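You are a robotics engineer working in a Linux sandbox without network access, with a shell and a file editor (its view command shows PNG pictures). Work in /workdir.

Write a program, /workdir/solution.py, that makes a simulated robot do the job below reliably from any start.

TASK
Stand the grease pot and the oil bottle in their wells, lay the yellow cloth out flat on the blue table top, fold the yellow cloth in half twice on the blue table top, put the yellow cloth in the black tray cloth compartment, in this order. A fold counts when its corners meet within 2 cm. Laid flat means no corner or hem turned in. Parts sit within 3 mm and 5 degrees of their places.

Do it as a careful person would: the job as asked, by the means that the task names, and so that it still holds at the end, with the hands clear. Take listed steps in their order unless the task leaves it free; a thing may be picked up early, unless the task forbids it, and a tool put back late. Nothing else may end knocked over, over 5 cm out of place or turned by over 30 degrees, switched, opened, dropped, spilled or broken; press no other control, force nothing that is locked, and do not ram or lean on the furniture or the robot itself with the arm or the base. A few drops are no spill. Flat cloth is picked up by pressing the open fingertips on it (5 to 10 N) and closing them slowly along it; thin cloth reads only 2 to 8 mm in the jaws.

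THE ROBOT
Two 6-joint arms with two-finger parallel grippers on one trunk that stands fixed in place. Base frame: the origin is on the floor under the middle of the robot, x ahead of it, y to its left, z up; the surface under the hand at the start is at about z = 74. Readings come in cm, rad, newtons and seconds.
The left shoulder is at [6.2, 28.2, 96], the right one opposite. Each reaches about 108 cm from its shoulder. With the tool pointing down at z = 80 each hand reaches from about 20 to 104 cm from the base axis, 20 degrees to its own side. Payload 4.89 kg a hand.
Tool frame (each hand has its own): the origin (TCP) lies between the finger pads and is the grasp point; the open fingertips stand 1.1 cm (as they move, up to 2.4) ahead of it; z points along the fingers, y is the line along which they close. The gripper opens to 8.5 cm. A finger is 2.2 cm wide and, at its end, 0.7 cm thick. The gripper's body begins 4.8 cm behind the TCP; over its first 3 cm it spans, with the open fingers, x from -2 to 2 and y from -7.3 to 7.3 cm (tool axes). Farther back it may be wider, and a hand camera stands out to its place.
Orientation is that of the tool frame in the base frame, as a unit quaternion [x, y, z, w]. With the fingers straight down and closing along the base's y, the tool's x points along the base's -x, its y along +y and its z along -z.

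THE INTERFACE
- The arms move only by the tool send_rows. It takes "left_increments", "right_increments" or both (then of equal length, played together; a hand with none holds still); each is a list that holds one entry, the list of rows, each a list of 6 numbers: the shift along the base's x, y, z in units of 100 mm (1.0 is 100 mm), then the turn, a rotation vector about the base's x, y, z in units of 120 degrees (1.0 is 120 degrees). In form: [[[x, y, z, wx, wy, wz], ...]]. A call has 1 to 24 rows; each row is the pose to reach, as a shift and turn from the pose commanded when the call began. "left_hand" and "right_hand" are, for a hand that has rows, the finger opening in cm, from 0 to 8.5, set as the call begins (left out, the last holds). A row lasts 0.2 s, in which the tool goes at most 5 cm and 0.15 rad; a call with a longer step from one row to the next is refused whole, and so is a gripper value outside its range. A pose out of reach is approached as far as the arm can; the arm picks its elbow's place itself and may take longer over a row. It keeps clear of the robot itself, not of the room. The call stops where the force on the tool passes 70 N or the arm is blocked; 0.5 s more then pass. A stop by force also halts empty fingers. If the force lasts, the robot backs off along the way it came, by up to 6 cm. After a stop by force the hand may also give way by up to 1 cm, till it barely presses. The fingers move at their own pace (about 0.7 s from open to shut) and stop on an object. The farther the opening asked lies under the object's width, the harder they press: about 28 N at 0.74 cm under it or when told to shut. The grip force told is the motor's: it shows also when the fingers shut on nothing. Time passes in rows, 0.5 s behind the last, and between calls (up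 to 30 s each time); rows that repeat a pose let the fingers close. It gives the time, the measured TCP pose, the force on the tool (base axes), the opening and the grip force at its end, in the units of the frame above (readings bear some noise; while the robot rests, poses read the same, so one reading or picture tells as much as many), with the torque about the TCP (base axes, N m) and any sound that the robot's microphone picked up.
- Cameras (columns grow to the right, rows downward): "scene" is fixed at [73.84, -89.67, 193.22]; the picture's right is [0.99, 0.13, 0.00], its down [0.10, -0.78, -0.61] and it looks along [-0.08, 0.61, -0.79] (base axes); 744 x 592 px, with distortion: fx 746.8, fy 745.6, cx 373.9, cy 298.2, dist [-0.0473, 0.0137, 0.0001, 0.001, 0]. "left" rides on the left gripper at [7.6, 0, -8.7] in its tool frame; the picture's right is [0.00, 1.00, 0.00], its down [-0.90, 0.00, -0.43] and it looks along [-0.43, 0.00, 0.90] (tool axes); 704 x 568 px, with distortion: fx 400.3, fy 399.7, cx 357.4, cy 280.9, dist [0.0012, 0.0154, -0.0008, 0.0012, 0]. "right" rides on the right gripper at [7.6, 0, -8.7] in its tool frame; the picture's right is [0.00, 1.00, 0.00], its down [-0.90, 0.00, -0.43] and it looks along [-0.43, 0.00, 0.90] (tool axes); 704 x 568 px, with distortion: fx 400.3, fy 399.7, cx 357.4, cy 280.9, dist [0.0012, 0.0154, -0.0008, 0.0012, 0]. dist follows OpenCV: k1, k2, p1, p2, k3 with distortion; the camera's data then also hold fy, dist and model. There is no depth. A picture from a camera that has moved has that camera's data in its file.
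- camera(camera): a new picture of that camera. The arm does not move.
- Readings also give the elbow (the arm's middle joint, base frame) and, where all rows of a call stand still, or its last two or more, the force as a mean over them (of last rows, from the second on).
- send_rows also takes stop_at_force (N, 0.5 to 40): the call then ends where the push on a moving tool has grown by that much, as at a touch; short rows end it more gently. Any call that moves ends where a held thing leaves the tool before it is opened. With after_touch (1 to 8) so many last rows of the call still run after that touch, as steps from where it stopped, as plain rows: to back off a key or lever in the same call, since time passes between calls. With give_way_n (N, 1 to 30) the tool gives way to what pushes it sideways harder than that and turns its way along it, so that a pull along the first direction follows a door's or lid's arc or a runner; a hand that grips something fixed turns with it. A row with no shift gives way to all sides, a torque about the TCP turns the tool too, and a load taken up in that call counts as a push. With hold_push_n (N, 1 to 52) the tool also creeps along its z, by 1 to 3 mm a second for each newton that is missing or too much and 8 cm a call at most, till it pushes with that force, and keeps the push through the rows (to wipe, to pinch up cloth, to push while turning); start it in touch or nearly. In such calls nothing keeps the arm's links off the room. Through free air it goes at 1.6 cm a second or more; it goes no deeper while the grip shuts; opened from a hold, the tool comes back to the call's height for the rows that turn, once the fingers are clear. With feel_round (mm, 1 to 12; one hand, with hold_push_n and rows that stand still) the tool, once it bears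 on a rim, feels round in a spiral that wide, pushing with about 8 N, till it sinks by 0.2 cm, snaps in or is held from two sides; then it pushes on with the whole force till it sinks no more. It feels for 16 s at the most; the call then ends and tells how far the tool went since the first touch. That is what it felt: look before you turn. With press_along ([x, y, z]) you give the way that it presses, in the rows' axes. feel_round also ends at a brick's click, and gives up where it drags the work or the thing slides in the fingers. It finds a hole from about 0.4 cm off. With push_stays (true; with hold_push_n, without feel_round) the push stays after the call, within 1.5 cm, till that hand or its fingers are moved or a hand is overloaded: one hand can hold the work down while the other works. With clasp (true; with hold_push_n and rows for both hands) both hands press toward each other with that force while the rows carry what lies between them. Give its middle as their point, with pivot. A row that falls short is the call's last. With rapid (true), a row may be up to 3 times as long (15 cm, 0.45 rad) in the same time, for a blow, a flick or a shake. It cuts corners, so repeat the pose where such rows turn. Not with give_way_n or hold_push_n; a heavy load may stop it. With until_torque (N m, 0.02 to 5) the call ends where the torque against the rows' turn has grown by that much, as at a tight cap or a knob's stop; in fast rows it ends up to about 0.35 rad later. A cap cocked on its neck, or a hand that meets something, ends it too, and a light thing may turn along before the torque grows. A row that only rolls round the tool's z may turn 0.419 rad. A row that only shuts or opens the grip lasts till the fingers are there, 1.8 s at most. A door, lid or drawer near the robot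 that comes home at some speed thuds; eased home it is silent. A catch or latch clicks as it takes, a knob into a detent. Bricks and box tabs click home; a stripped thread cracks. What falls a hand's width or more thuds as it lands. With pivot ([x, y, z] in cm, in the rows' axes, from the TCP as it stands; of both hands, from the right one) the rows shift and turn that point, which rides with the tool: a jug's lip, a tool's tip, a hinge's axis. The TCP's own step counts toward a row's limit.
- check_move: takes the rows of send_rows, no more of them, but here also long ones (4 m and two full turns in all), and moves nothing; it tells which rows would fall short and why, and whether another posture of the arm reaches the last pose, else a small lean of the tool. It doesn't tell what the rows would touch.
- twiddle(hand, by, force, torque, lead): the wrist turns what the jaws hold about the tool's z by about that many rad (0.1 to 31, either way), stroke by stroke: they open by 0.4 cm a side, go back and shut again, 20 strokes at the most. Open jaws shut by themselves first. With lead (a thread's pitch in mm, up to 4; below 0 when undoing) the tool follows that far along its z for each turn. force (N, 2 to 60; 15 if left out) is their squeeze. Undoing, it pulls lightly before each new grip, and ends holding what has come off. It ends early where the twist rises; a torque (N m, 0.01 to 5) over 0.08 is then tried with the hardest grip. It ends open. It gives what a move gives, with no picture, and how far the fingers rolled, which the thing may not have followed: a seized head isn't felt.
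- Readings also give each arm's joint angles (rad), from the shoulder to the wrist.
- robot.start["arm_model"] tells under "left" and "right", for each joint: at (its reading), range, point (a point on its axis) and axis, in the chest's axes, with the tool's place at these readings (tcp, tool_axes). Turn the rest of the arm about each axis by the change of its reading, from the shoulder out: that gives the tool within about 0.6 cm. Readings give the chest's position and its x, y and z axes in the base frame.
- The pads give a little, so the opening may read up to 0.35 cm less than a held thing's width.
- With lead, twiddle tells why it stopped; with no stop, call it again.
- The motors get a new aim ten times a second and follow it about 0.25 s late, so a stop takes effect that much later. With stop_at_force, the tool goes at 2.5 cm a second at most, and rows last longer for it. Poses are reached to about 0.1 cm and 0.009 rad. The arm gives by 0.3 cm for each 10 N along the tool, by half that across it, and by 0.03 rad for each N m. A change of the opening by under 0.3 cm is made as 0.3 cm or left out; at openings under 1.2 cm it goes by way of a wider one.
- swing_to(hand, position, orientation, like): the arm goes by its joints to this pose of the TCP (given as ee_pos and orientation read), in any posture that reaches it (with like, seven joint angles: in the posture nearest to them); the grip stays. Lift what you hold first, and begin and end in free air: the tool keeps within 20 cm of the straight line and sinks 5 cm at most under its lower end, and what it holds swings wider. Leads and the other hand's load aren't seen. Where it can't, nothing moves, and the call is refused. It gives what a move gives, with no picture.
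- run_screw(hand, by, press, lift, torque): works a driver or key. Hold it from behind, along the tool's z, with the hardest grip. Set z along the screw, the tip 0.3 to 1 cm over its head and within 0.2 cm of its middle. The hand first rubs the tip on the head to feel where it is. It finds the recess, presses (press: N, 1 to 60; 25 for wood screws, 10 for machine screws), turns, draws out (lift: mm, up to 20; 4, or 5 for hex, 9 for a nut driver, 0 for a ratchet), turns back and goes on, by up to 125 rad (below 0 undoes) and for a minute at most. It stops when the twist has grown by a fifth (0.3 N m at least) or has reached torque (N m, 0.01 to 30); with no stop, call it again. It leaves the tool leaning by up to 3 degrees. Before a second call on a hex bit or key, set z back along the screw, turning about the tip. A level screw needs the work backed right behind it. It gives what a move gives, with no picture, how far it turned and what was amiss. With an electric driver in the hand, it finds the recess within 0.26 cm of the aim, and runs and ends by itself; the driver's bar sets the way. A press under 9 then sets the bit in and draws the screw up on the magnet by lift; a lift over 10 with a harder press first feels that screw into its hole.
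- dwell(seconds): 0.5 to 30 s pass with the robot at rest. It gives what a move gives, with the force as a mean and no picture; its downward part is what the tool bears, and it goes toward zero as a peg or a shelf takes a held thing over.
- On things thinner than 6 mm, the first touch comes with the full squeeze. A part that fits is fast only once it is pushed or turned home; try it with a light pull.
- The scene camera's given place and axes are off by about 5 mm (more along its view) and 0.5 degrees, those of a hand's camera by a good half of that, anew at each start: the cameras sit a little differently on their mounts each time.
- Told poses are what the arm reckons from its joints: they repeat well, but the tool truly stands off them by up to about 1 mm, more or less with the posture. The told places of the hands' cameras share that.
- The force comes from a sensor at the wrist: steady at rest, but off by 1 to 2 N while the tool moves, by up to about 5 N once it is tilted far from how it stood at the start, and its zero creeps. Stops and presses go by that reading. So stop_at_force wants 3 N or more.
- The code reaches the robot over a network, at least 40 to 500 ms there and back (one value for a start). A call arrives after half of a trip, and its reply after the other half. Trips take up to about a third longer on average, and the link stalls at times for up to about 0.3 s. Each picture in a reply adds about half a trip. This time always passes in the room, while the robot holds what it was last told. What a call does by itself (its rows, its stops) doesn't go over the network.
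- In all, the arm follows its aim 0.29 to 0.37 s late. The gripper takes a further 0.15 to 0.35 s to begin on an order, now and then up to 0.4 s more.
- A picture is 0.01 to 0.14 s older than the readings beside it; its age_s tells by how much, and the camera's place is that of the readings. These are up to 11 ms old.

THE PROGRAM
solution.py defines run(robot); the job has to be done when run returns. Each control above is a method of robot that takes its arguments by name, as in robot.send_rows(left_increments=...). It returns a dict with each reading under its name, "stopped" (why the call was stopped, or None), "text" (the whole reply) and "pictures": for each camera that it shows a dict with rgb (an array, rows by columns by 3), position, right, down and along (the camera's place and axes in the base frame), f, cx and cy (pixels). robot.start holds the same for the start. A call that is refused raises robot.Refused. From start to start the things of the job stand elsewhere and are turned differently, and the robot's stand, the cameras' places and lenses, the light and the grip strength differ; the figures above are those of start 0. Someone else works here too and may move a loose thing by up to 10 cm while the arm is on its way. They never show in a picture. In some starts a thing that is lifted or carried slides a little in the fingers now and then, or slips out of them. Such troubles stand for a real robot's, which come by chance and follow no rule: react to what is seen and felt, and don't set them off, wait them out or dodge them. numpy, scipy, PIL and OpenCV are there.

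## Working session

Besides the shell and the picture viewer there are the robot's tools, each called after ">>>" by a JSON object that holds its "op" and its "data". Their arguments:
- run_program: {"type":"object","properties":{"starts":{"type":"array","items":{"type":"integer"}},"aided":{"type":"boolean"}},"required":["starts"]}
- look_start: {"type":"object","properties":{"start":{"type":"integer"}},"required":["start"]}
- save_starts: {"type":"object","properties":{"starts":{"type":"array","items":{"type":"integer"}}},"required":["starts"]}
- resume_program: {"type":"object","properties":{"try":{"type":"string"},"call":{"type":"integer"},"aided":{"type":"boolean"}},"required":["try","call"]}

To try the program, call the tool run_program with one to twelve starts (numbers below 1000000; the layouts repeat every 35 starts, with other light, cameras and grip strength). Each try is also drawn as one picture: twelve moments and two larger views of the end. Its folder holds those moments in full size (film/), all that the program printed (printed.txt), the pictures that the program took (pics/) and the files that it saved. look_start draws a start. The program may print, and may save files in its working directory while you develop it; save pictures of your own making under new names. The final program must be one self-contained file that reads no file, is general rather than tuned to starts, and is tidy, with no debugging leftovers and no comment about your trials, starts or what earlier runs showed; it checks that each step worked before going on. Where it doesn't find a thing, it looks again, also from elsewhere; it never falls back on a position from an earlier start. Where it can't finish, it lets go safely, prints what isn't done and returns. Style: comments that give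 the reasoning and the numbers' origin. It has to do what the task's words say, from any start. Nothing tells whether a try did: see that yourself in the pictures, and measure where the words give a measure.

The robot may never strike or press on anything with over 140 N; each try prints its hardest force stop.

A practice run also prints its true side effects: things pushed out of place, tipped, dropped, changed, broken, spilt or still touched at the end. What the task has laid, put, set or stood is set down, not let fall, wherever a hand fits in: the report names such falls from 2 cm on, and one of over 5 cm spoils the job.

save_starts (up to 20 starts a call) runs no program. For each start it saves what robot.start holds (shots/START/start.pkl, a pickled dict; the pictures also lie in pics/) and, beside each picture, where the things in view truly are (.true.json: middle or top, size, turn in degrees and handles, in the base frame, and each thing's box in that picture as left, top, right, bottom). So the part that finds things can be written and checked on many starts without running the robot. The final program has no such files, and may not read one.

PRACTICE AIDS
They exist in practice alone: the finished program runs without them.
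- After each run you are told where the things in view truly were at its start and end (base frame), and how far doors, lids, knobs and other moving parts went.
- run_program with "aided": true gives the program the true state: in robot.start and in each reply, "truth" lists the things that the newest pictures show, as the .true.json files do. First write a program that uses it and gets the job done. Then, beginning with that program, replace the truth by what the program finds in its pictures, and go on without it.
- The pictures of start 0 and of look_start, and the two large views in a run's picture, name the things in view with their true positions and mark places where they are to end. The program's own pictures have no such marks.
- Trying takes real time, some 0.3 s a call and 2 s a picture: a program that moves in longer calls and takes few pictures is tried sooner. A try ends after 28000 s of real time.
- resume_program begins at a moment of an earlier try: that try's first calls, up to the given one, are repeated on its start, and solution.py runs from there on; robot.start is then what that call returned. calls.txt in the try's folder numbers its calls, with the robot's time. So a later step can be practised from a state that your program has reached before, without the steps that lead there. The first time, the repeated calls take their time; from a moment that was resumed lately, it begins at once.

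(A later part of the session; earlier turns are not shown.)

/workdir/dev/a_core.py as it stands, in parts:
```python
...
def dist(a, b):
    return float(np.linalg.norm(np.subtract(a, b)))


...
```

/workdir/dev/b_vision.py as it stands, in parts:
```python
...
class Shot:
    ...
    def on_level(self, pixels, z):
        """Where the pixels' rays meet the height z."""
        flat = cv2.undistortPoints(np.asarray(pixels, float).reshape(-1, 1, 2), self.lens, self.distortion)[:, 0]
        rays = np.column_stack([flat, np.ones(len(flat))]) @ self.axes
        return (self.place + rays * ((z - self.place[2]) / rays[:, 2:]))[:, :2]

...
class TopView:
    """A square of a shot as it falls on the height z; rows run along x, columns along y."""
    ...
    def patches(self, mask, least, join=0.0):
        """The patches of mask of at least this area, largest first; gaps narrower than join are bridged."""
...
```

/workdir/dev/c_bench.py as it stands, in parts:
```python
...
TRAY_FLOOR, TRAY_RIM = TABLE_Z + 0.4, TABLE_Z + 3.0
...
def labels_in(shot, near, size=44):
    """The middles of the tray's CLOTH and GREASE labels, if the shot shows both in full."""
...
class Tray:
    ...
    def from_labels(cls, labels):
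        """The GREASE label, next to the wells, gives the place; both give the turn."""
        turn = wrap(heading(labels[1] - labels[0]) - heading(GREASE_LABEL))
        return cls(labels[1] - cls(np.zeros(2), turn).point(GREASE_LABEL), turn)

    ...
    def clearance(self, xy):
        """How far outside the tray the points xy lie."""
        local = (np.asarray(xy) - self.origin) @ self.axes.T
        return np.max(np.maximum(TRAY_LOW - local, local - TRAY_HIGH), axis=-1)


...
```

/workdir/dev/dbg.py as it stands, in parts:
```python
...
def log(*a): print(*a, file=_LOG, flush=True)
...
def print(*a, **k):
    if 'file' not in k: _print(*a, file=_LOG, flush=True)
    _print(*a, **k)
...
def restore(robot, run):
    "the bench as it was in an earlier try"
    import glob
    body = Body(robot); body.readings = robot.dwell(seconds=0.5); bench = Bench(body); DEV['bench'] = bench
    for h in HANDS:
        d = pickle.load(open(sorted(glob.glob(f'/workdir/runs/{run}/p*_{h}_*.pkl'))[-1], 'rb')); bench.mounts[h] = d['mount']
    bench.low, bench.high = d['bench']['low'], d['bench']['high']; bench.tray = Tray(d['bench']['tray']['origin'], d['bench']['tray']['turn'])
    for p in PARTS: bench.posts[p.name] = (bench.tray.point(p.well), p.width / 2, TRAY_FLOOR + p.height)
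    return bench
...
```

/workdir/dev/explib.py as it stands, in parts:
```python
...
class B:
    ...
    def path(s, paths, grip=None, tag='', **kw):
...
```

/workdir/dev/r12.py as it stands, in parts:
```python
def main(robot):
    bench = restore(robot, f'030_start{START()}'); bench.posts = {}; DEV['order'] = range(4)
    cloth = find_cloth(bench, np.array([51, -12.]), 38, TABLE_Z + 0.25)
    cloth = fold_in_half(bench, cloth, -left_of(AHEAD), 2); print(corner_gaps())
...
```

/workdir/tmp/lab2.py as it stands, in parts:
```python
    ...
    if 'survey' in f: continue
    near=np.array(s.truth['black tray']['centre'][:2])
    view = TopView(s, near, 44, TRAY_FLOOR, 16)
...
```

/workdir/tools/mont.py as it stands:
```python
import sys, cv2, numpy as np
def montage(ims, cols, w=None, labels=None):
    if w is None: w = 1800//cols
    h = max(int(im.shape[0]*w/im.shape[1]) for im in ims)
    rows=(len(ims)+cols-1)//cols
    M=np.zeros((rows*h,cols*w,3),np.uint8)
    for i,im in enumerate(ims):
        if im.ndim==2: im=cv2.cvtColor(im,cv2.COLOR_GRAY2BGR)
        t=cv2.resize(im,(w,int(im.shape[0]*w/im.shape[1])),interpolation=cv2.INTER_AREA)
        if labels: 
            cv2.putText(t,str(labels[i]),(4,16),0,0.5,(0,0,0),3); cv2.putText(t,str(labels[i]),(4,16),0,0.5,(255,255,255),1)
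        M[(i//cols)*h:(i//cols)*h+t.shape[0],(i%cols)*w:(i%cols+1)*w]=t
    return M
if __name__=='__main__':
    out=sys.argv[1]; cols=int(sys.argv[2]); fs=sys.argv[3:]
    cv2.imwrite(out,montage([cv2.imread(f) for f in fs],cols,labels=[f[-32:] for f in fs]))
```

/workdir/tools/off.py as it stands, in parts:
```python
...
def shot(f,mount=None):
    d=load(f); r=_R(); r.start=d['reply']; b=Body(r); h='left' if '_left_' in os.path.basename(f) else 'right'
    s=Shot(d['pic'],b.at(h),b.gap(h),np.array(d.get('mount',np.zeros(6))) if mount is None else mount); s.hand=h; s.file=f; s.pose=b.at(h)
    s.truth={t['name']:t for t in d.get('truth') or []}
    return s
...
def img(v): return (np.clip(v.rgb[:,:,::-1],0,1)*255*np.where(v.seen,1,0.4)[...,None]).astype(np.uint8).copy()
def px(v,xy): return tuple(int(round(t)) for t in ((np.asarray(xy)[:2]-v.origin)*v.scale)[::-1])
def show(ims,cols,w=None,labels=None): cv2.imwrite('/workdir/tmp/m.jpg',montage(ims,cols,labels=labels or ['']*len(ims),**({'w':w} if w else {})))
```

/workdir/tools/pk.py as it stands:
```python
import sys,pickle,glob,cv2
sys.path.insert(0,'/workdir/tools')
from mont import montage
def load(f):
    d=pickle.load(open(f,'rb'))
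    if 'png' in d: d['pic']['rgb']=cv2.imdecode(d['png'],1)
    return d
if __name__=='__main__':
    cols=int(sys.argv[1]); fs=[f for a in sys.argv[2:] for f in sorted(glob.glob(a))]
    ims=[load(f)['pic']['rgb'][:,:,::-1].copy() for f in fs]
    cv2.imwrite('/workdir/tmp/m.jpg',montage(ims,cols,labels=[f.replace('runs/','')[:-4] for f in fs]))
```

View /workdir/tmp/m.jpg

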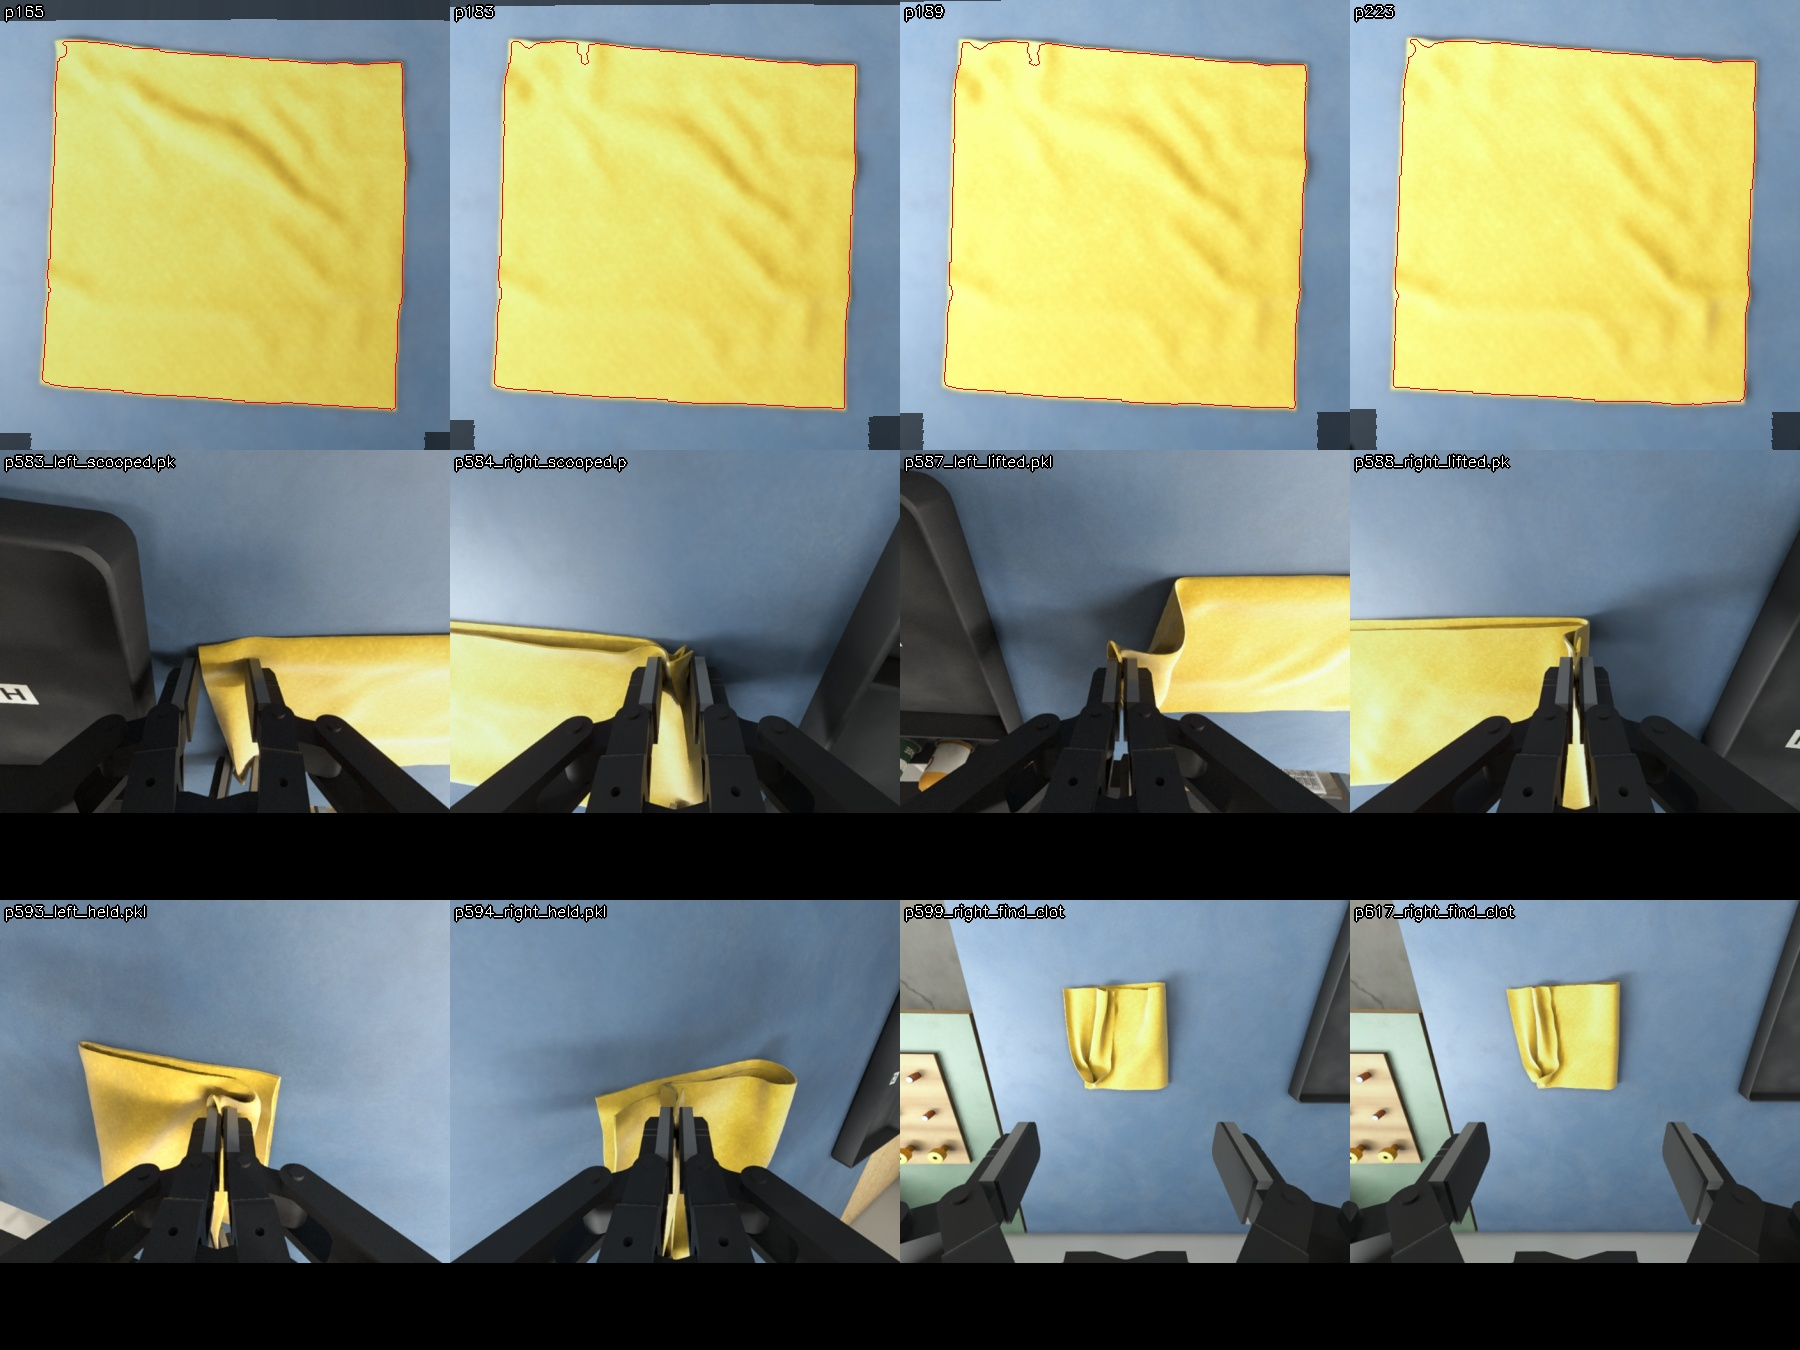

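```bash
cd /workdir; nproc; free -g | head -2; for s in 700 710 716; do echo == $s; sed -n '/smoothed1 T-B/,/STACK smoothed2/p' runs/052_start$s/log.txt | grep -E 'PIC (right|left) (lies|scooped|lifted|shift|held|find)' | grep right | cut -c1-170;  sed -n '/smoothed1 T-B/,/STACK smoothed2/p' runs/052_start$s/log.txt | grep -B1 -E 'PIC left (lifted|held)' | grep -v PIC | sed -E 's/\[ *[0-9]+\] t=[0-9.]+ //' | cut -c1-100; done; cat > tmp/v2.py <<'E'
exec(open('/workdir/tools/off.py').read())
ims=[];lab=[]
for s in (700,710,716):
  fs=sorted(glob.glob(f'runs/052_start{s}/p*.pkl')); k=[i for i,f in enumerate(fs) if 'right_scooped' in f][-1]
  for f in [f for f in fs[k:] if any(t in f for t in ('right_scooped','right_lifted','right_shift','right_held'))]:
    ims.append(np.asarray(load(f)['pic']['rgb'])[150:450,200:520,::-1].copy()); lab.append(str(s)+os.path.basename(f)[:20])
show(ims,4,w=450,labels=lab)
E
python3 tmp/v2.py
```

```text
2
               total        used        free      shared  buff/cache   available
Mem:               3           0           3           0           0           3
== 700
   #574 PIC right lies_as_seen-<genexpr>-hover ([[46.0, -24.4, 74.3], [46.8, -23.8, 74.7], [42.5, 7.1, 75.1], [42.2, 7.0, 74.7]], 0.51, 75.2)
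   #584 PIC right scooped ([[46.0, -24.3, 74.3], [46.7, -23.7, 74.7], [42.3, 5.4, 74.9], [43.1, 4.7, 74.9]], 0.5, 75.9)
   #588 PIC right lifted ([[46.6, -23.5, 74.3], [47.3, -22.9, 74.6], [43.0, -0.3, 79.2], [43.2, -0.4, 79.1]], 0.39, 80.3)
   #590 PIC right shift_of-carry_over-fold_in_half ([[46.4, -23.2, 74.3], [47.2, -22.6, 74.6], [45.0, -15.8, 80.3], [45.1, -15.8, 80.2]], 0.25, 81.3)
   #594 PIC right held ([[46.4, -23.2, 74.3], [47.2, -22.5, 75.1], [46.1, -20.0, 76.7], [46.3, -20.0, 76.6]], 0.22, 77.8)
   #599 PIC right find_cloth-fold_in_half ([[46.4, -23.2, 74.1], [47.1, -22.7, 74.3], [46.2, -24.2, 75.1], [46.6, -17.1, 75.6]], 0.24, 77.9)
   #617 PIC right find_cloth-fold_in_half ([[46.3, -23.1, 74.2], [47.1, -22.7, 74.4], [46.5, -25.2, 74.7], [46.1, -19.2, 75.6]], 0.25, 76.8)
   #586 n=6   r [44.56, -0.22, 78.51, 0.12, 0.0, 0.0] F[3.5, 0.4, -0.1] g0.28/36.6 | l [55.89, 2.34,
--
   #592 n=7   r [47.62, -19.47, 76.11, 0.12, -0.06, 0.6] F[9.4, -0.3, 0.3] g0.28/36.6 | l [59.56, -1
== 710
   #337 PIC right lies_as_seen-<genexpr>-hover ([[44.9, 0.5, 75.1], [44.8, -31.2, 75.2], [45.2, -31.0, 75.3], [45.4, 0.1, 75.2]], 0.48, 75.4)
   #347 PIC right scooped ([[44.8, -1.4, 75.0], [44.6, -31.0, 75.2], [44.9, -30.8, 75.3], [45.6, -1.4, 76.1]], 0.49, 76.1)
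   #353 PIC right lifted ([[45.0, -7.0, 80.0], [45.0, -30.4, 75.2], [45.4, -30.1, 75.3], [45.6, -7.1, 81.7]], 0.38, 81.7)
   #355 PIC right shift_of-carry_over-fold_in_half ([[45.2, -22.9, 80.7], [45.0, -30.4, 75.2], [45.4, -30.2, 75.3], [45.9, -23.7, 82.1]], 0.26, 82.1)
   #359 PIC right held ([[45.3, -27.5, 77.0], [44.7, -30.4, 74.9], [45.1, -30.3, 75.1], [45.9, -28.4, 78.2]], 0.25, 78.2)
   #364 PIC right find_cloth-fold_in_half ([[44.8, -28.5, 75.1], [44.6, -30.4, 74.8], [45.0, -30.3, 74.8], [45.5, -30.6, 74.6]], 0.26, 76.5)
   #384 PIC right find_cloth-fold_in_half ([[45.0, -30.8, 74.3], [44.5, -30.4, 74.6], [44.9, -30.3, 74.6], [45.5, -30.9, 74.3]], 0.25, 75.9)
   #351 n=6   r [46.48, -7.01, 78.99, 0.01, -0.0, 0.0] F[-0.1, -0.1, -0.6] g0.32/9.2 | l [57.77, -6.
--
   #357 n=7   r [46.77, -26.87, 76.05, 0.01, -0.01, 0.6] F[-0.6, 1.6, -1.2] g0.32/8.6 | l [57.97, -2
== 716
   #274 PIC right lies_as_seen-<genexpr>-hover ([[51.9, 0.3, 75.0], [51.6, 0.4, 75.2], [51.5, -31.2, 75.0], [52.7, -30.8, 74.8]], 0.5, 75.4)
   #284 PIC right scooped ([[51.8, -1.3, 74.9], [51.2, -1.3, 74.5], [51.5, -31.2, 75.0], [52.7, -30.8, 74.8]], 0.5, 75.5)
   #290 PIC right lifted ([[51.7, -6.9, 79.6], [51.3, -6.8, 79.1], [52.2, -30.8, 75.0], [53.5, -30.5, 75.0]], 0.39, 80.5)
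   #292 PIC right shift_of-carry_over-fold_in_half ([[51.7, -22.5, 80.3], [51.4, -22.1, 79.7], [52.2, -30.8, 75.0], [53.5, -30.5, 75.0]], 0.27, 81.1)
   #296 PIC right held ([[52.4, -27.4, 76.5], [52.1, -27.0, 76.0], [52.1, -30.9, 74.8], [53.3, -30.5, 74.9]], 0.25, 77.1)
   #301 PIC right find_cloth-fold_in_half ([[52.5, -29.6, 76.1], [52.4, -28.9, 76.6], [52.1, -30.9, 74.8], [53.3, -30.5, 74.8]], 0.25, 77.0)
   #321 PIC right find_cloth-fold_in_half ([[52.4, -30.5, 75.0], [52.2, -30.6, 75.2], [52.0, -31.0, 74.6], [53.1, -30.7, 74.5]], 0.25, 76.5)
   #288 n=6   r [53.19, -7.07, 79.07, 0.01, 0.0, 0.0] F[2.7, 1.0, 0.3] g0.51/7.0 | l [64.73, -5.73, 
--
   #294 n=8   r [53.88, -27.17, 75.97, 0.0, -0.0, 0.6] F[2.2, 1.7, -0.4] g0.47/6.1 | l [65.45, -27.6
```

View /workdir/tmp/m.jpg

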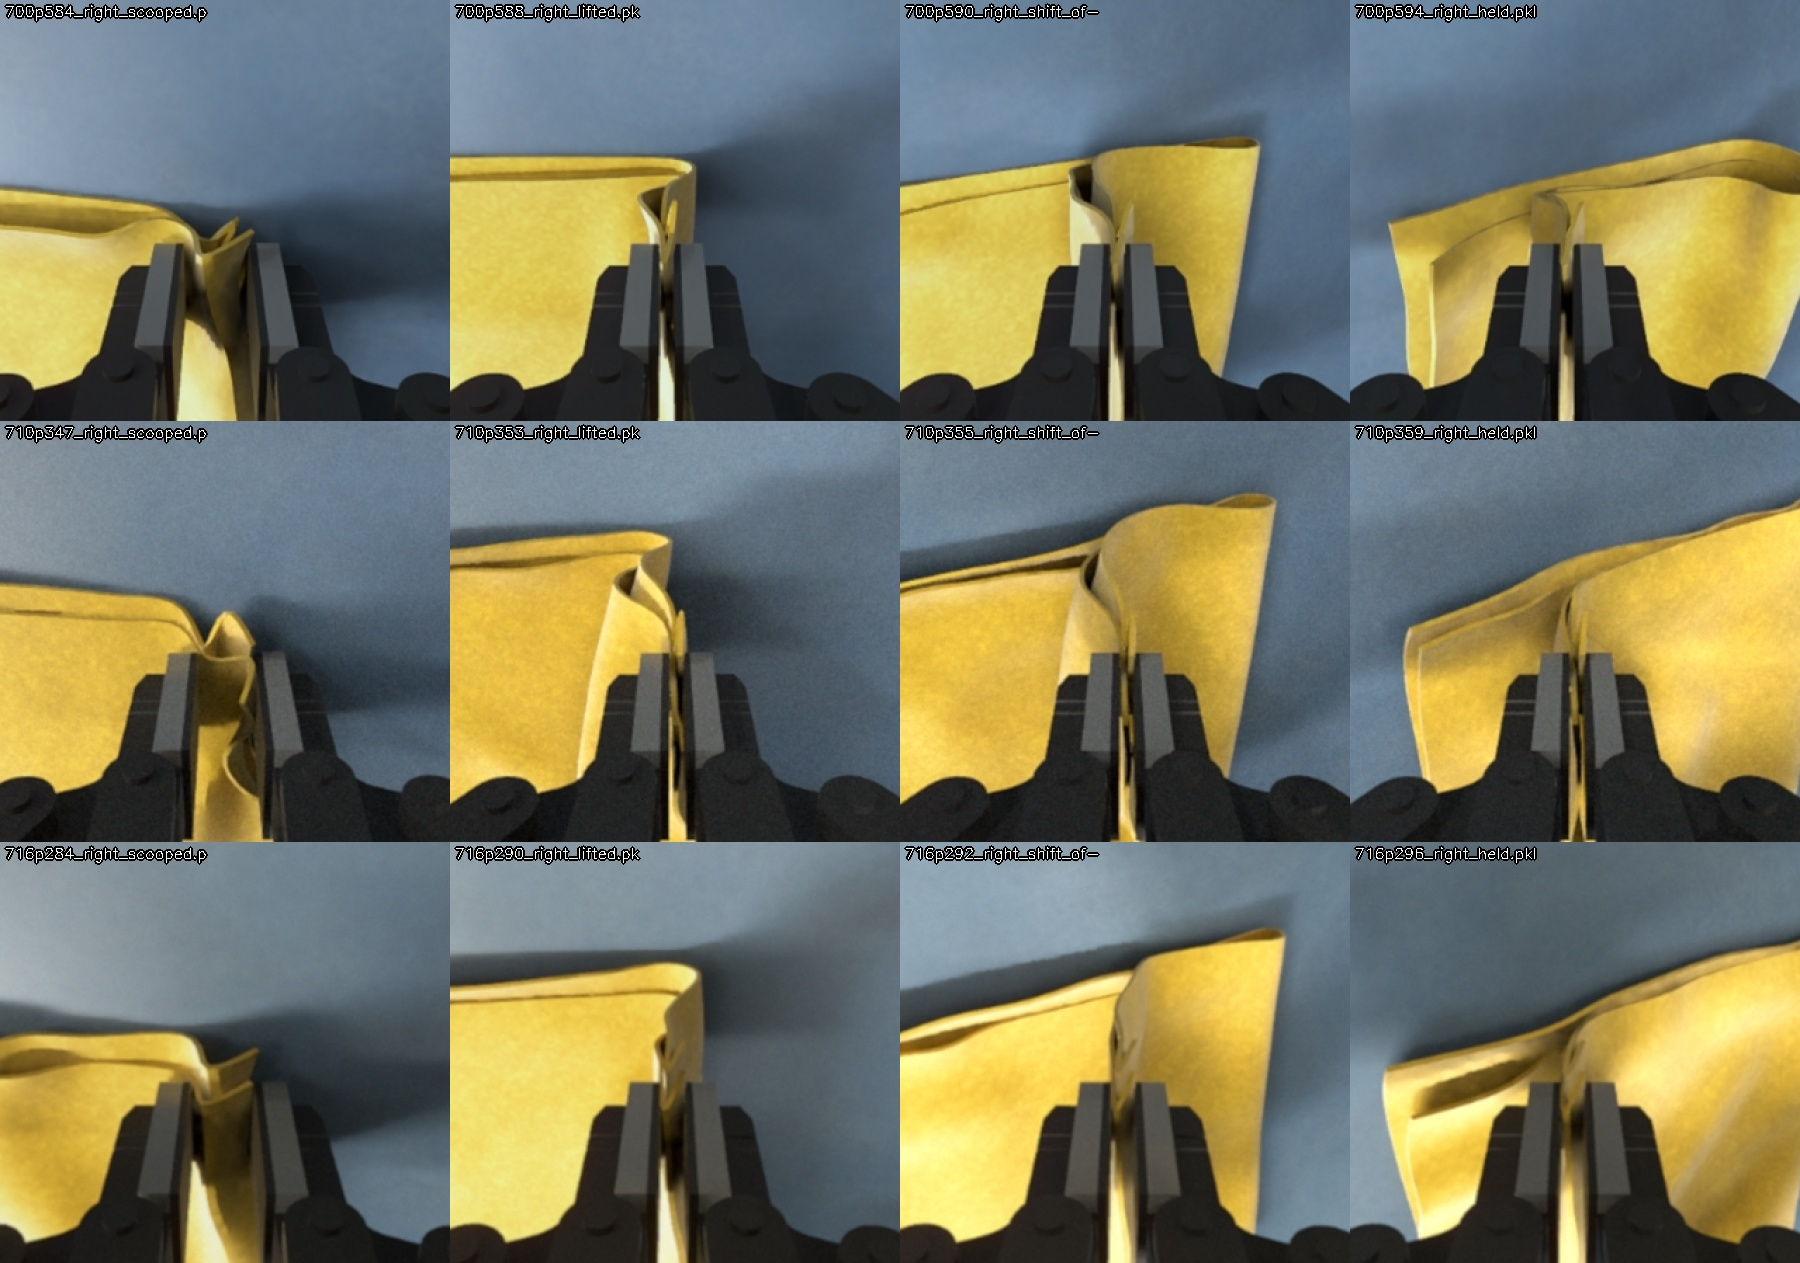

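```bash
cd /workdir; for s in 705 710 716 724; do echo "=== $s"; sed -n '1,/FLAT DONE/p' runs/052_start$s/log.txt | grep -E '^(CLOTH|TAUT|TIP|QUAD|PAIR)' | sed -E 's/^CLOTH ([0-9]+) .*/C\1/; s/^PAIR.*\] (-?[0-9.]+) ?(flip)?$/P \2/; s/^TAUT ([0-9.]+).*/w\1/; s/^TIP /t/; s/shear.*//' | tr '\n' '|' | cut -c1-1100; echo; done; cat > tmp/v3.py <<'E'
exec(open('/workdir/tools/off.py').read())
ims=[];lab=[]
for f in sorted(glob.glob('runs/052_start703/p*tip_of*'))[2:4]+sorted(glob.glob('runs/052_start703/p*tip_of*'))[8:10]+sorted(glob.glob('runs/052_start703/p*tip_of*'))[14:18]:
    s=shot(f); c=np.array(s.truth['yellow cloth']['own_corners']); m=s.on_level([[357,200]],74.1)[0]; k=np.argmin(np.linalg.norm(c[:,:2]-m,axis=1))
    v=TopView(s,c[k,:2],12,74.15,30); im=img(v); cv2.circle(im,px(v,c[k]),3,(0,0,255),1); ims.append(im); lab.append(os.path.basename(f)[:4]+' %d %.1f'%(k,c[k,2]-74.1))
show(ims,8,w=225,labels=lab)
E
python3 tmp/v3.py
```

```text
=== 705
C255|P flip|w23.5|C933|t0 0.11 0.1 0:0.3/0.1|t1 1.14 0.98 1:0.9/1.0|t2 0.8 0.44 2:0.8/0.3|t3 0.05 0.99 3:1.2/0.0|t1 0.91 0.44 1:0.7/0.4|t2 0.32 0.43 2:0.4/0.3|t3 0.11 -0.03 3:0.2/0.0|t1 0.91 0.56 1:0.7/0.5|QUAD 955 [30.1 32.  31.5 30.1] [0.2 0.2 0.7 0.2] [0.3 0.3 0.3 0.2] |P flip|w29.4|C958|t0 0.59 0.98 3:0.6/1.0|t1 0.17 0.67 2:0.2/0.4|t2 0.6 0.77 1:0.7/1.3|t3 0.17 0.78 0:1.1/1.3|t0 0.31 0.77 3:0.3/0.8|t2 1.1 1.22 1:0.8/1.1|t3 0.01 0.78 0:1.9/0.7|t0 0.73 0.76 3:0.8/0.7|t2 0.95 1.2 1:0.7/1.2|t3 0.3 0.67 0:0.5/0.6|t0 0.51 0.66 3:0.5/0.6|t2 0.52 0.34 1:0.2/0.2|QUAD 978 [31.7 30.9 31.8 30.7] [0.3 0.  0.2 0. ] [0.2 0.2 0.2 0.2] |

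=== 710
C250|P |w15.6|C289|P |C285|P |C276|P |w22.3|C701|P flip|C699|P flip|w28.3|C986|t0 0.11 0.01 1:0.4/0.0|t1 0.73 0.01 0:0.6/0.0|t2 0.61 1.24 3:0.8/1.6|t3 -0.12 0.12 2:0.3/0.3|t1 0.65 -0.12 0:0.6/0.0|t2 0.17 0.78 3:0.3/1.0|t2 0.45 0.89 3:0.5/1.1|t2 0.3 0.44 3:0.4/0.7|QUAD 989 [31.6 31.3 31.4 31.6] [0.3 0.1 0.3 0.5] [0.1 0.2 0.3 0.1] |P flip|w29.2|C967|t0 0.1 0.11 2:0.1/0.0|t1 0.38 -0.11 3:0.4/0.0|t2 0.17 0.55 0:0.8/1.3|t3 0.03 0.68 1:0.3/1.2|QUAD 967 [31.5 30.5 31.8 30.6] [0.4 0.1 0.1 0.3] [0.2 0.1 0.1 0.2] |

=== 716
C224|P |w24.3|C750|P flip|C796|P flip|w27.4|C943|t0 -0.03 0.43 2:0.6/0.5|t1 0.44 0.11 1:0.7/0.0|t2 -0.15 0.22 0:1.1/0.3|t3 1.56 0.75 3:2.1/2.1|t3 1.63 2.25 3:1.0/1.8|t3 0.86 1.3 3:0.5/1.1|t3 0.73 0.21 3:0.5/0.4|QUAD 958 [30.8 30.  31.3 31.8] [0.8 0.1 0.5 0.2] [1.8 0.5 0.3 0.2] |P flip|w29.4|C955|t0 0.31 0.11 3:0.2/0.1|t1 0.1 0.11 0:0.1/0.1|t2 0.1 0.65 1:0.4/1.3|t3 -0.04 0.44 2:0.6/1.3|QUAD 956 [30.4 31.6 30.4 31.3] [0.1 0.5 0.2 0. ] [0.2 0.5 0.1 0.1] |

=== 724
C228|P |w26.0|C672|P flip|w31.9|C792|P flip|w28.5|C969|t0 0.02 -0.11 0:0.3/0.0|t1 0.39 0.12 1:0.6/0.0|t2 0.38 0.79 2:0.3/0.8|t3 0.01 0.11 3:0.6/0.0|t2 0.18 0.34 2:0.4/0.4|QUAD 966 [31.1 31.1 30.9 31.3] [0.3 0.3 0.4 0.1] [0.1 0.3 0.1 0.4] |
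```

View /workdir/tmp/m.jpg

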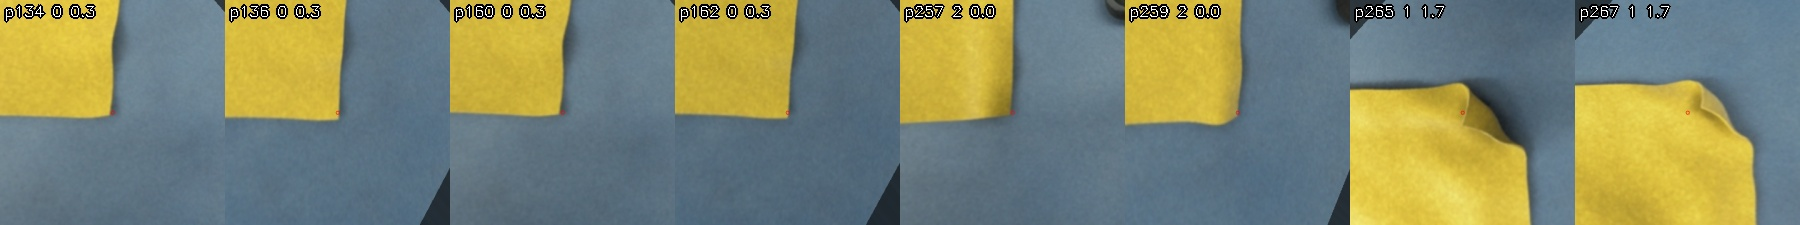

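```bash
cd /workdir; cat > tmp/v4.py <<'E'
exec(open('/workdir/tools/off.py').read())
ims=[];lab=[]
for r,name,fs in (('706','oil bottle',sorted(glob.glob('runs/052_start706/p*.pkl'))[-6:]),('733','grease pot',sorted(glob.glob('runs/052_start733/p*.pkl'))[-6:]),('733','oil bottle',sorted(glob.glob('runs/052_start733/p*.pkl'))[-6:-3]),('733','grease pot',sorted(glob.glob('runs/052_start733/p*pick_up*.pkl'))[:3])):
  for f in fs:
    s=shot(f); t=s.truth.get(name)
    if not t: continue
    v=TopView(s,t['centre'][:2],14,t['centre'][2],21); im=img(v); cv2.circle(im,px(v,t['centre']),3,(0,0,255),1); ims.append(im); lab.append(r+os.path.basename(f)[:4]+' %s %s'%(t['yaw'],t['tilt']))
  print(t)
show(ims,6,w=294,labels=lab)
E
python3 tmp/v4.py
```

```text
{'name': 'oil bottle', 'centre': [49.7, 33.5, 75.9], 'size': [3.0, 3.0, 8.4], 'yaw': 37.0, 'tilt': 90, 'foot_top_z': [73.9, 77.9]}
{'name': 'grease pot', 'centre': [96.5, 7.8, 76.1], 'size': [4.2, 4.2, 5.4], 'yaw': -118.0, 'tilt': 89, 'foot_top_z': [73.6, 78.5]}
{'name': 'oil bottle', 'centre': [92.2, 21.5, 78.2], 'size': [3.0, 3.0, 8.4], 'yaw': 82.0, 'tilt': 0, 'foot_top_z': [74.0, 82.4]}
{'name': 'grease pot', 'centre': [92.5, 10.7, 76.7], 'size': [4.2, 4.2, 5.4], 'yaw': -43.0, 'tilt': 0, 'foot_top_z': [74.0, 79.4]}
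```

View /workdir/tmp/m.jpg

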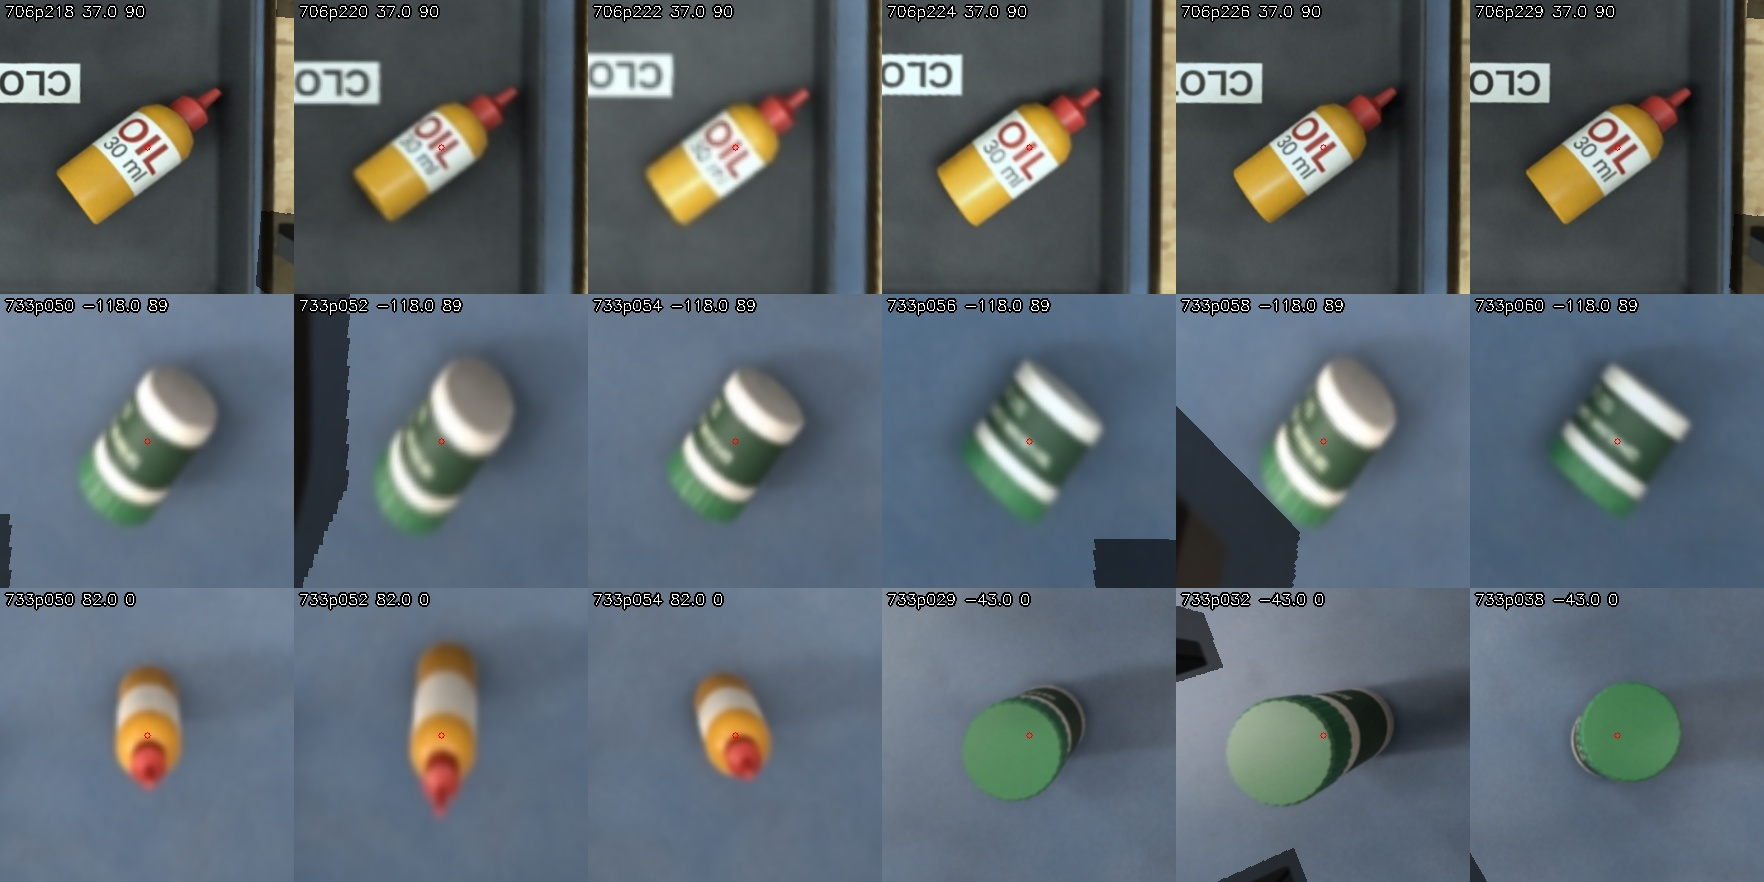

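```bash
cd /workdir; cat > tmp/v5.py <<'E'
exec(open('/workdir/tools/off.py').read())
import re,collections
for f in sorted(glob.glob('runs/029_*/log.txt')+glob.glob('runs/030_*/log.txt')+glob.glob('runs/052_*/log.txt')):
    T=open(f).read(); out=[]
    for h in 'lr':
        v=[(float(a),float(b)) for a,b in re.findall(h+r' \[[^\]]*\] F\[[^\]]*\] g([0-9.]+)/([0-9.]+)',T)]
        lo=collections.OrderedDict()
        for a,b in sorted(v):
            if a<0.135 and b>10: lo.setdefault(a,[]).append(b)
        if lo: out.append(h+' '+' '.join(f'{a}/{np.median(b):.0f}' for a,b in lo.items())+f' full {np.median([b for a,b in v if 0.135<a<0.3 and b>14] or [0]):.0f}')
    if out: print(f[5:17],' | '.join(out))
for r,l in (([45.21,-7.4,79.79,0.06,0,-0.1],[56.75,-6.16,78.3,-3.09,-0.2,-0.01]),([45.3,-7.,75.85,0.06,0,-0.2],[56.75,-6.16,75.6,-3.09,-0.2,-0.01]),([46.42,-0.51,75.85,0.01,0.0,-0.2],[57.93,-0.61,75.69,-3.14,-0.3,0.0]),([43.82, 6.24, 75.72, 0.12, 0.03, -0.2],[55.34, 7.75, 75.85, -3.02, -0.3, -0.04]),([45.3,-8.5,74,0.06,0,0],[56.75,-6.16,74.2,-3.09,-0.2,-0.01])): print(round(clearance(np.array(l),np.array(r)),2))
R=[]
for f in sorted(glob.glob('runs/052_*/p*find_tray*.pkl')):
    s=shot(f); d=load(f); near=np.array(s.truth['black tray']['centre'][:2]); L=labels_in(s,near)
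    if L is None: continue
    t=Tray.from_labels(L); view = TopView(s, near, 44, TRAY_FLOOR, 16)
    ground = cv2.morphologyEx(cv2.blur(view.light, (5, 5)), cv2.MORPH_OPEN, np.ones((53, 53), np.uint8))
    for c in (1.6,2.2):
      for p in view.patches(view.seen & (view.colour < 0.3) & (view.light > c * ground), 2.5, join=0.3):
        loc=(p.box.mean(0)-t.origin)@t.axes.T
        for k,q in enumerate(((0,0),(-14.35,7.62),(-14.35,-7.8))):
            if p.whole and dist(loc,q)<0.4: R.append((c,k,*loc,p.length,p.width))
R=np.array(R)
for c in (1.6,2.2):
  for k in range(3): m=R[(R[:,0]==c)&(R[:,1]==k)]; print(c,k,len(m),np.median(m[:,2:],0),m[:,2:].std(0))
E
python3 tmp/v5.py; grep -h "TEXT:.*other arm" runs/0[2-5]*/log.txt | wc -l
```

```text
029_start140 r 0.0/11 full 26
029_start141 l 0.0/20 full 26 | r 0.0/20 full 26
029_start146 l 0.12/43 full 43
029_start147 r 0.0/20 full 23
029_start152 l 0.0/25 full 31
029_start153 r 0.0/32 full 40
029_start164 l 0.0/17 full 39
029_start169 l 0.12/43 full 28
030_start456 l 0.0/15 0.08/20 0.11/19 full 20
030_start530 l 0.0/18 full 22
030_start642 r 0.0/35 full 44
030_start678 l 0.0/17 full 21 | r 0.0/18 full 0
030_start729 l 0.08/21 full 19
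030_start768 l 0.0/16 full 21 | r 0.0/17 full 21
030_start778 l 0.0/20 full 28
030_start807 r 0.0/28 full 36
052_start700 r 0.1/36 full 37
052_start701 l 0.0/20 0.07/25 full 25 | r 0.0/17 0.11/25 full 25
052_start703 l 0.0/18 0.13/22 full 22 | r 0.0/18 full 22
052_start705 l 0.0/22 full 28 | r 0.0/21 full 24
052_start710 l 0.0/29 0.07/42 0.12/42 full 42 | r 0.0/25 full 42
052_start712 l 0.0/29 full 36 | r 0.0/29 0.07/36 0.1/36 full 36
052_start716 r 0.0/22 full 40
052_start724 l 0.0/28 full 35
-1.85
-3.03
-0.75
-0.34
0.87
6Traceback (most recent call last):
  File "/workdir/tmp/v5.py", line 15, in <module>
    s=shot(f); d=load(f); near=np.array(s.truth['black tray']['centre'][:2]); L=labels_in(s,near)
                                        ~~~~~~~^^^^^^^^^^^^^^
KeyError: 'black tray'
```

```bash
cd /workdir; sed -i "s/    s=shot(f); d=load(f); near=/    s=shot(f)\n    if 'black tray' not in s.truth: continue\n    near=/" tmp/v5.py; python3 tmp/v5.py | tail -6; cat tmp/feas4.py; cat tools/mock.py | head -60
```

```text
1.6 0 62 [ 0.01 -0.    7.06  2.06] [0.04 0.02 0.04 0.03]
1.6 1 62 [-14.35   7.62   4.5    1.56] [0.   0.   0.06 0.05]
1.6 2 3 [-14.26  -7.5    4.71   1.52] [0.04 0.16 0.31 0.21]
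2.2 0 61 [ 0.01 -0.01  6.94  1.96] [0.04 0.03 0.04 0.05]
2.2 1 62 [-14.35   7.62   4.38   1.44] [0.02 0.02 0.04 0.03]
2.2 2 4 [-14.36  -8.04   3.58   1.7 ] [0.14 0.18 0.36 0.75]
exec(open('/workdir/tools/off.py').read())
import time
T=pickle.load(open('/workdir/tmp/tables.pkl','rb')); DEV={}
def log(*a): print('     ',*a)
def nearest_own(x): return None
def rect(m,a,b):
    P=np.array([[-a,-b],[a,-b],[a,b],[-a,b]])/2+m
    return Patch(np.vstack([np.linspace(P[k],P[(k+1)%4],100,endpoint=False) for k in range(4)]))
for c in T:
    c=np.array(c); b=Bench(None); b.low,b.high=c-TOP_SIZE/2,c+TOP_SIZE/2; b.tray=Tray(c+[-12.75,23.5],0)
    for p in PARTS: b.posts[p.name]=(b.tray.point(p.well),p.width/2,TRAY_FLOOR+p.height)
    near=max(b.low[0]+8,46)-3; m=np.array([near+15.65,c[1]+12.75-22]); cl=rect(m,31.3,31.3); print(c); t=time.time()
    lay=plan_lay(b,cl,[]); print('      lean',lay and next((l for l in LEANS if passable(b,lay.down(28,l))),None))
    for cloth,way,layers in ((cl,-AHEAD,1),(rect(m-[7.8,0],15.6,31.3),np.array([0,-1.]),2)):
        right_goal, left_goal, left, right = Quadrangle(cloth).facing(way); aside = unit(right + right_goal - left - left_goal)
        ends = [End(right, right_goal, aside, 1.3 if layers == 1 else 1.5, layers == 2), End(left, left_goal, -aside, 1.3 if layers == 1 else 2.2, False)]
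        try: plan_fold(b,ends)
        except Trouble as e: print('     ',e)
    print('      t',round(time.time()-t,1))
"kinematic stand-in for the robot, to catch plain bugs"
import sys, pickle, numpy as np, runpy, os, copy
from scipy.spatial.transform import Rotation as R
class Refused(Exception): pass
class Mock:
    Refused = Refused
    def __init__(s, n):
        s.start = pickle.load(open(f'/workdir/shots/{n}/start.pkl', 'rb'))
        import json, glob
        s.start['truth'] = [t for f in glob.glob(f'/workdir/shots/{n}/pics/*.true.json') for t in json.load(open(f))['things']]
        for t in s.start['truth']:
            if t['name'] == 'yellow cloth': s.cl = t
        s.r = {k: v for k, v in s.start.items() if k not in ('pictures', 'truth')}; s.n = 0
    def send_rows(s, **k):
        s.r = copy.deepcopy(s.r); s.r['stopped'] = None; s.r['text'] = ''; s.n += 1
        for h in ('left', 'right'):
            if h + '_increments' in k:
                rows = np.array(k[h + '_increments'][0]); assert 1 <= len(rows) <= 24
                d = np.diff(np.vstack([np.zeros(6), rows]), axis=0)
                assert np.linalg.norm(d[:, :3], axis=1).max() <= 0.5, 'long row'
                q = R.from_rotvec(np.vstack([np.zeros(3), rows[:, 3:]]) * np.radians(120))
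                assert (q[1:] * q[:-1].inv()).magnitude().max() <= 0.15, 'long turn'
                s.r[h + '_ee_pos'] = list(np.array(s.r[h + '_ee_pos']) + rows[-1, :3] * 10)
                s.r[h + '_orientation'] = list((q[-1] * R.from_quat(s.r[h + '_orientation'])).as_quat())
                if h + '_hand' in k: s.r[h + '_finger_gap'] = max(k[h + '_hand'], 0.2)
        if s.n > 12: s.cl['lies_open'] = 1; s.cl['own_corners'] = [[75, -28, 74.1], [75, 3, 74.1], [44, 3.1, 74.1], [44, -28.1, 74.1]]
        return s.r
    def camera(s, camera): return dict(pictures=s.start['pictures'], truth=s.start['truth'])
    def dwell(s, seconds): return s.r
n = int(sys.argv[1]); os.makedirs(f'/workdir/tmp/mock_start{n}', exist_ok=True); os.chdir(f'/workdir/tmp/mock_start{n}')
runpy.run_path('/workdir/solution.py')['run'](Mock(n % 35)); print('mock ok')
```

```bash
cd /workdir; cat > tmp/v6.py <<'E'
exec(open('/workdir/tools/off.py').read())
R=[]
for f in sorted(glob.glob('runs/052_*/p*_calibrate-main.pkl')):
    if 'survey' in f: continue
    h='left' if '_left_' in f else 'right'; later=sorted(glob.glob(os.path.dirname(f)+f'/p*_{h}_*.pkl'))[-1]
    s=shot(f,load(later)['mount'])
    if 'black tray' not in s.truth or '725' in f: continue
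    near=np.array(s.truth['black tray']['centre'][:2]); L=labels_in(s,near)
    if L is None: continue
    t=Tray.from_labels(L); view = TopView(s, near, 44, TRAY_FLOOR, 16)
    ground = cv2.morphologyEx(cv2.blur(view.light, (5, 5)), cv2.MORPH_OPEN, np.ones((53, 53), np.uint8))
    for c in (1.6,2.2,2.9):
      for p in view.patches(view.seen & (view.colour < 0.3) & (view.light > c * ground), 2.5, join=0.3):
        loc=(p.box.mean(0)-t.origin)@t.axes.T
        for k,q in enumerate(((0,0),(-14.35,7.62),(-14.35,-7.8))):
            if p.whole and dist(loc,q)<0.5: R.append((c,k,*loc,p.length,p.width))
R=np.array(R)
for c in (1.6,2.2,2.9):
  for k in range(3): m=R[(R[:,0]==c)&(R[:,1]==k)]; print(c,k,len(m),np.median(m[:,2:],0),np.percentile(m[:,4],[10,90]),np.percentile(m[:,5],[10,90]))
E
python3 tmp/v6.py
```

```text
1.6 0 110 [-0.    0.    7.12  2.12] [7.06 7.19] [2.06 2.19]
1.6 1 110 [-14.35   7.62   4.5    1.56] [4.44 4.62] [1.5  1.62]
1.6 2 23 [-14.32  -8.26   3.06   1.62] [2.89 3.62] [1.56 2.  ]
2.2 0 108 [ 0.   -0.    6.94  1.94] [6.88 7.  ] [1.88 2.  ]
2.2 1 110 [-14.35   7.62   4.38   1.44] [4.38 4.44] [1.38 1.5 ]
2.2 2 53 [-14.33  -8.26   2.88   1.56] [2.81 3.91] [1.44 3.07]
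2.9 0 21 [ 0.02 -0.02  6.81  1.81] [6.75 6.88] [1.75 1.88]
2.9 1 93 [-14.35   7.62   4.25   1.31] [4.19 4.31] [1.25 1.31]
2.9 2 48 [-14.33  -8.26   2.75   1.44] [2.69 2.94] [1.36 1.62]
```

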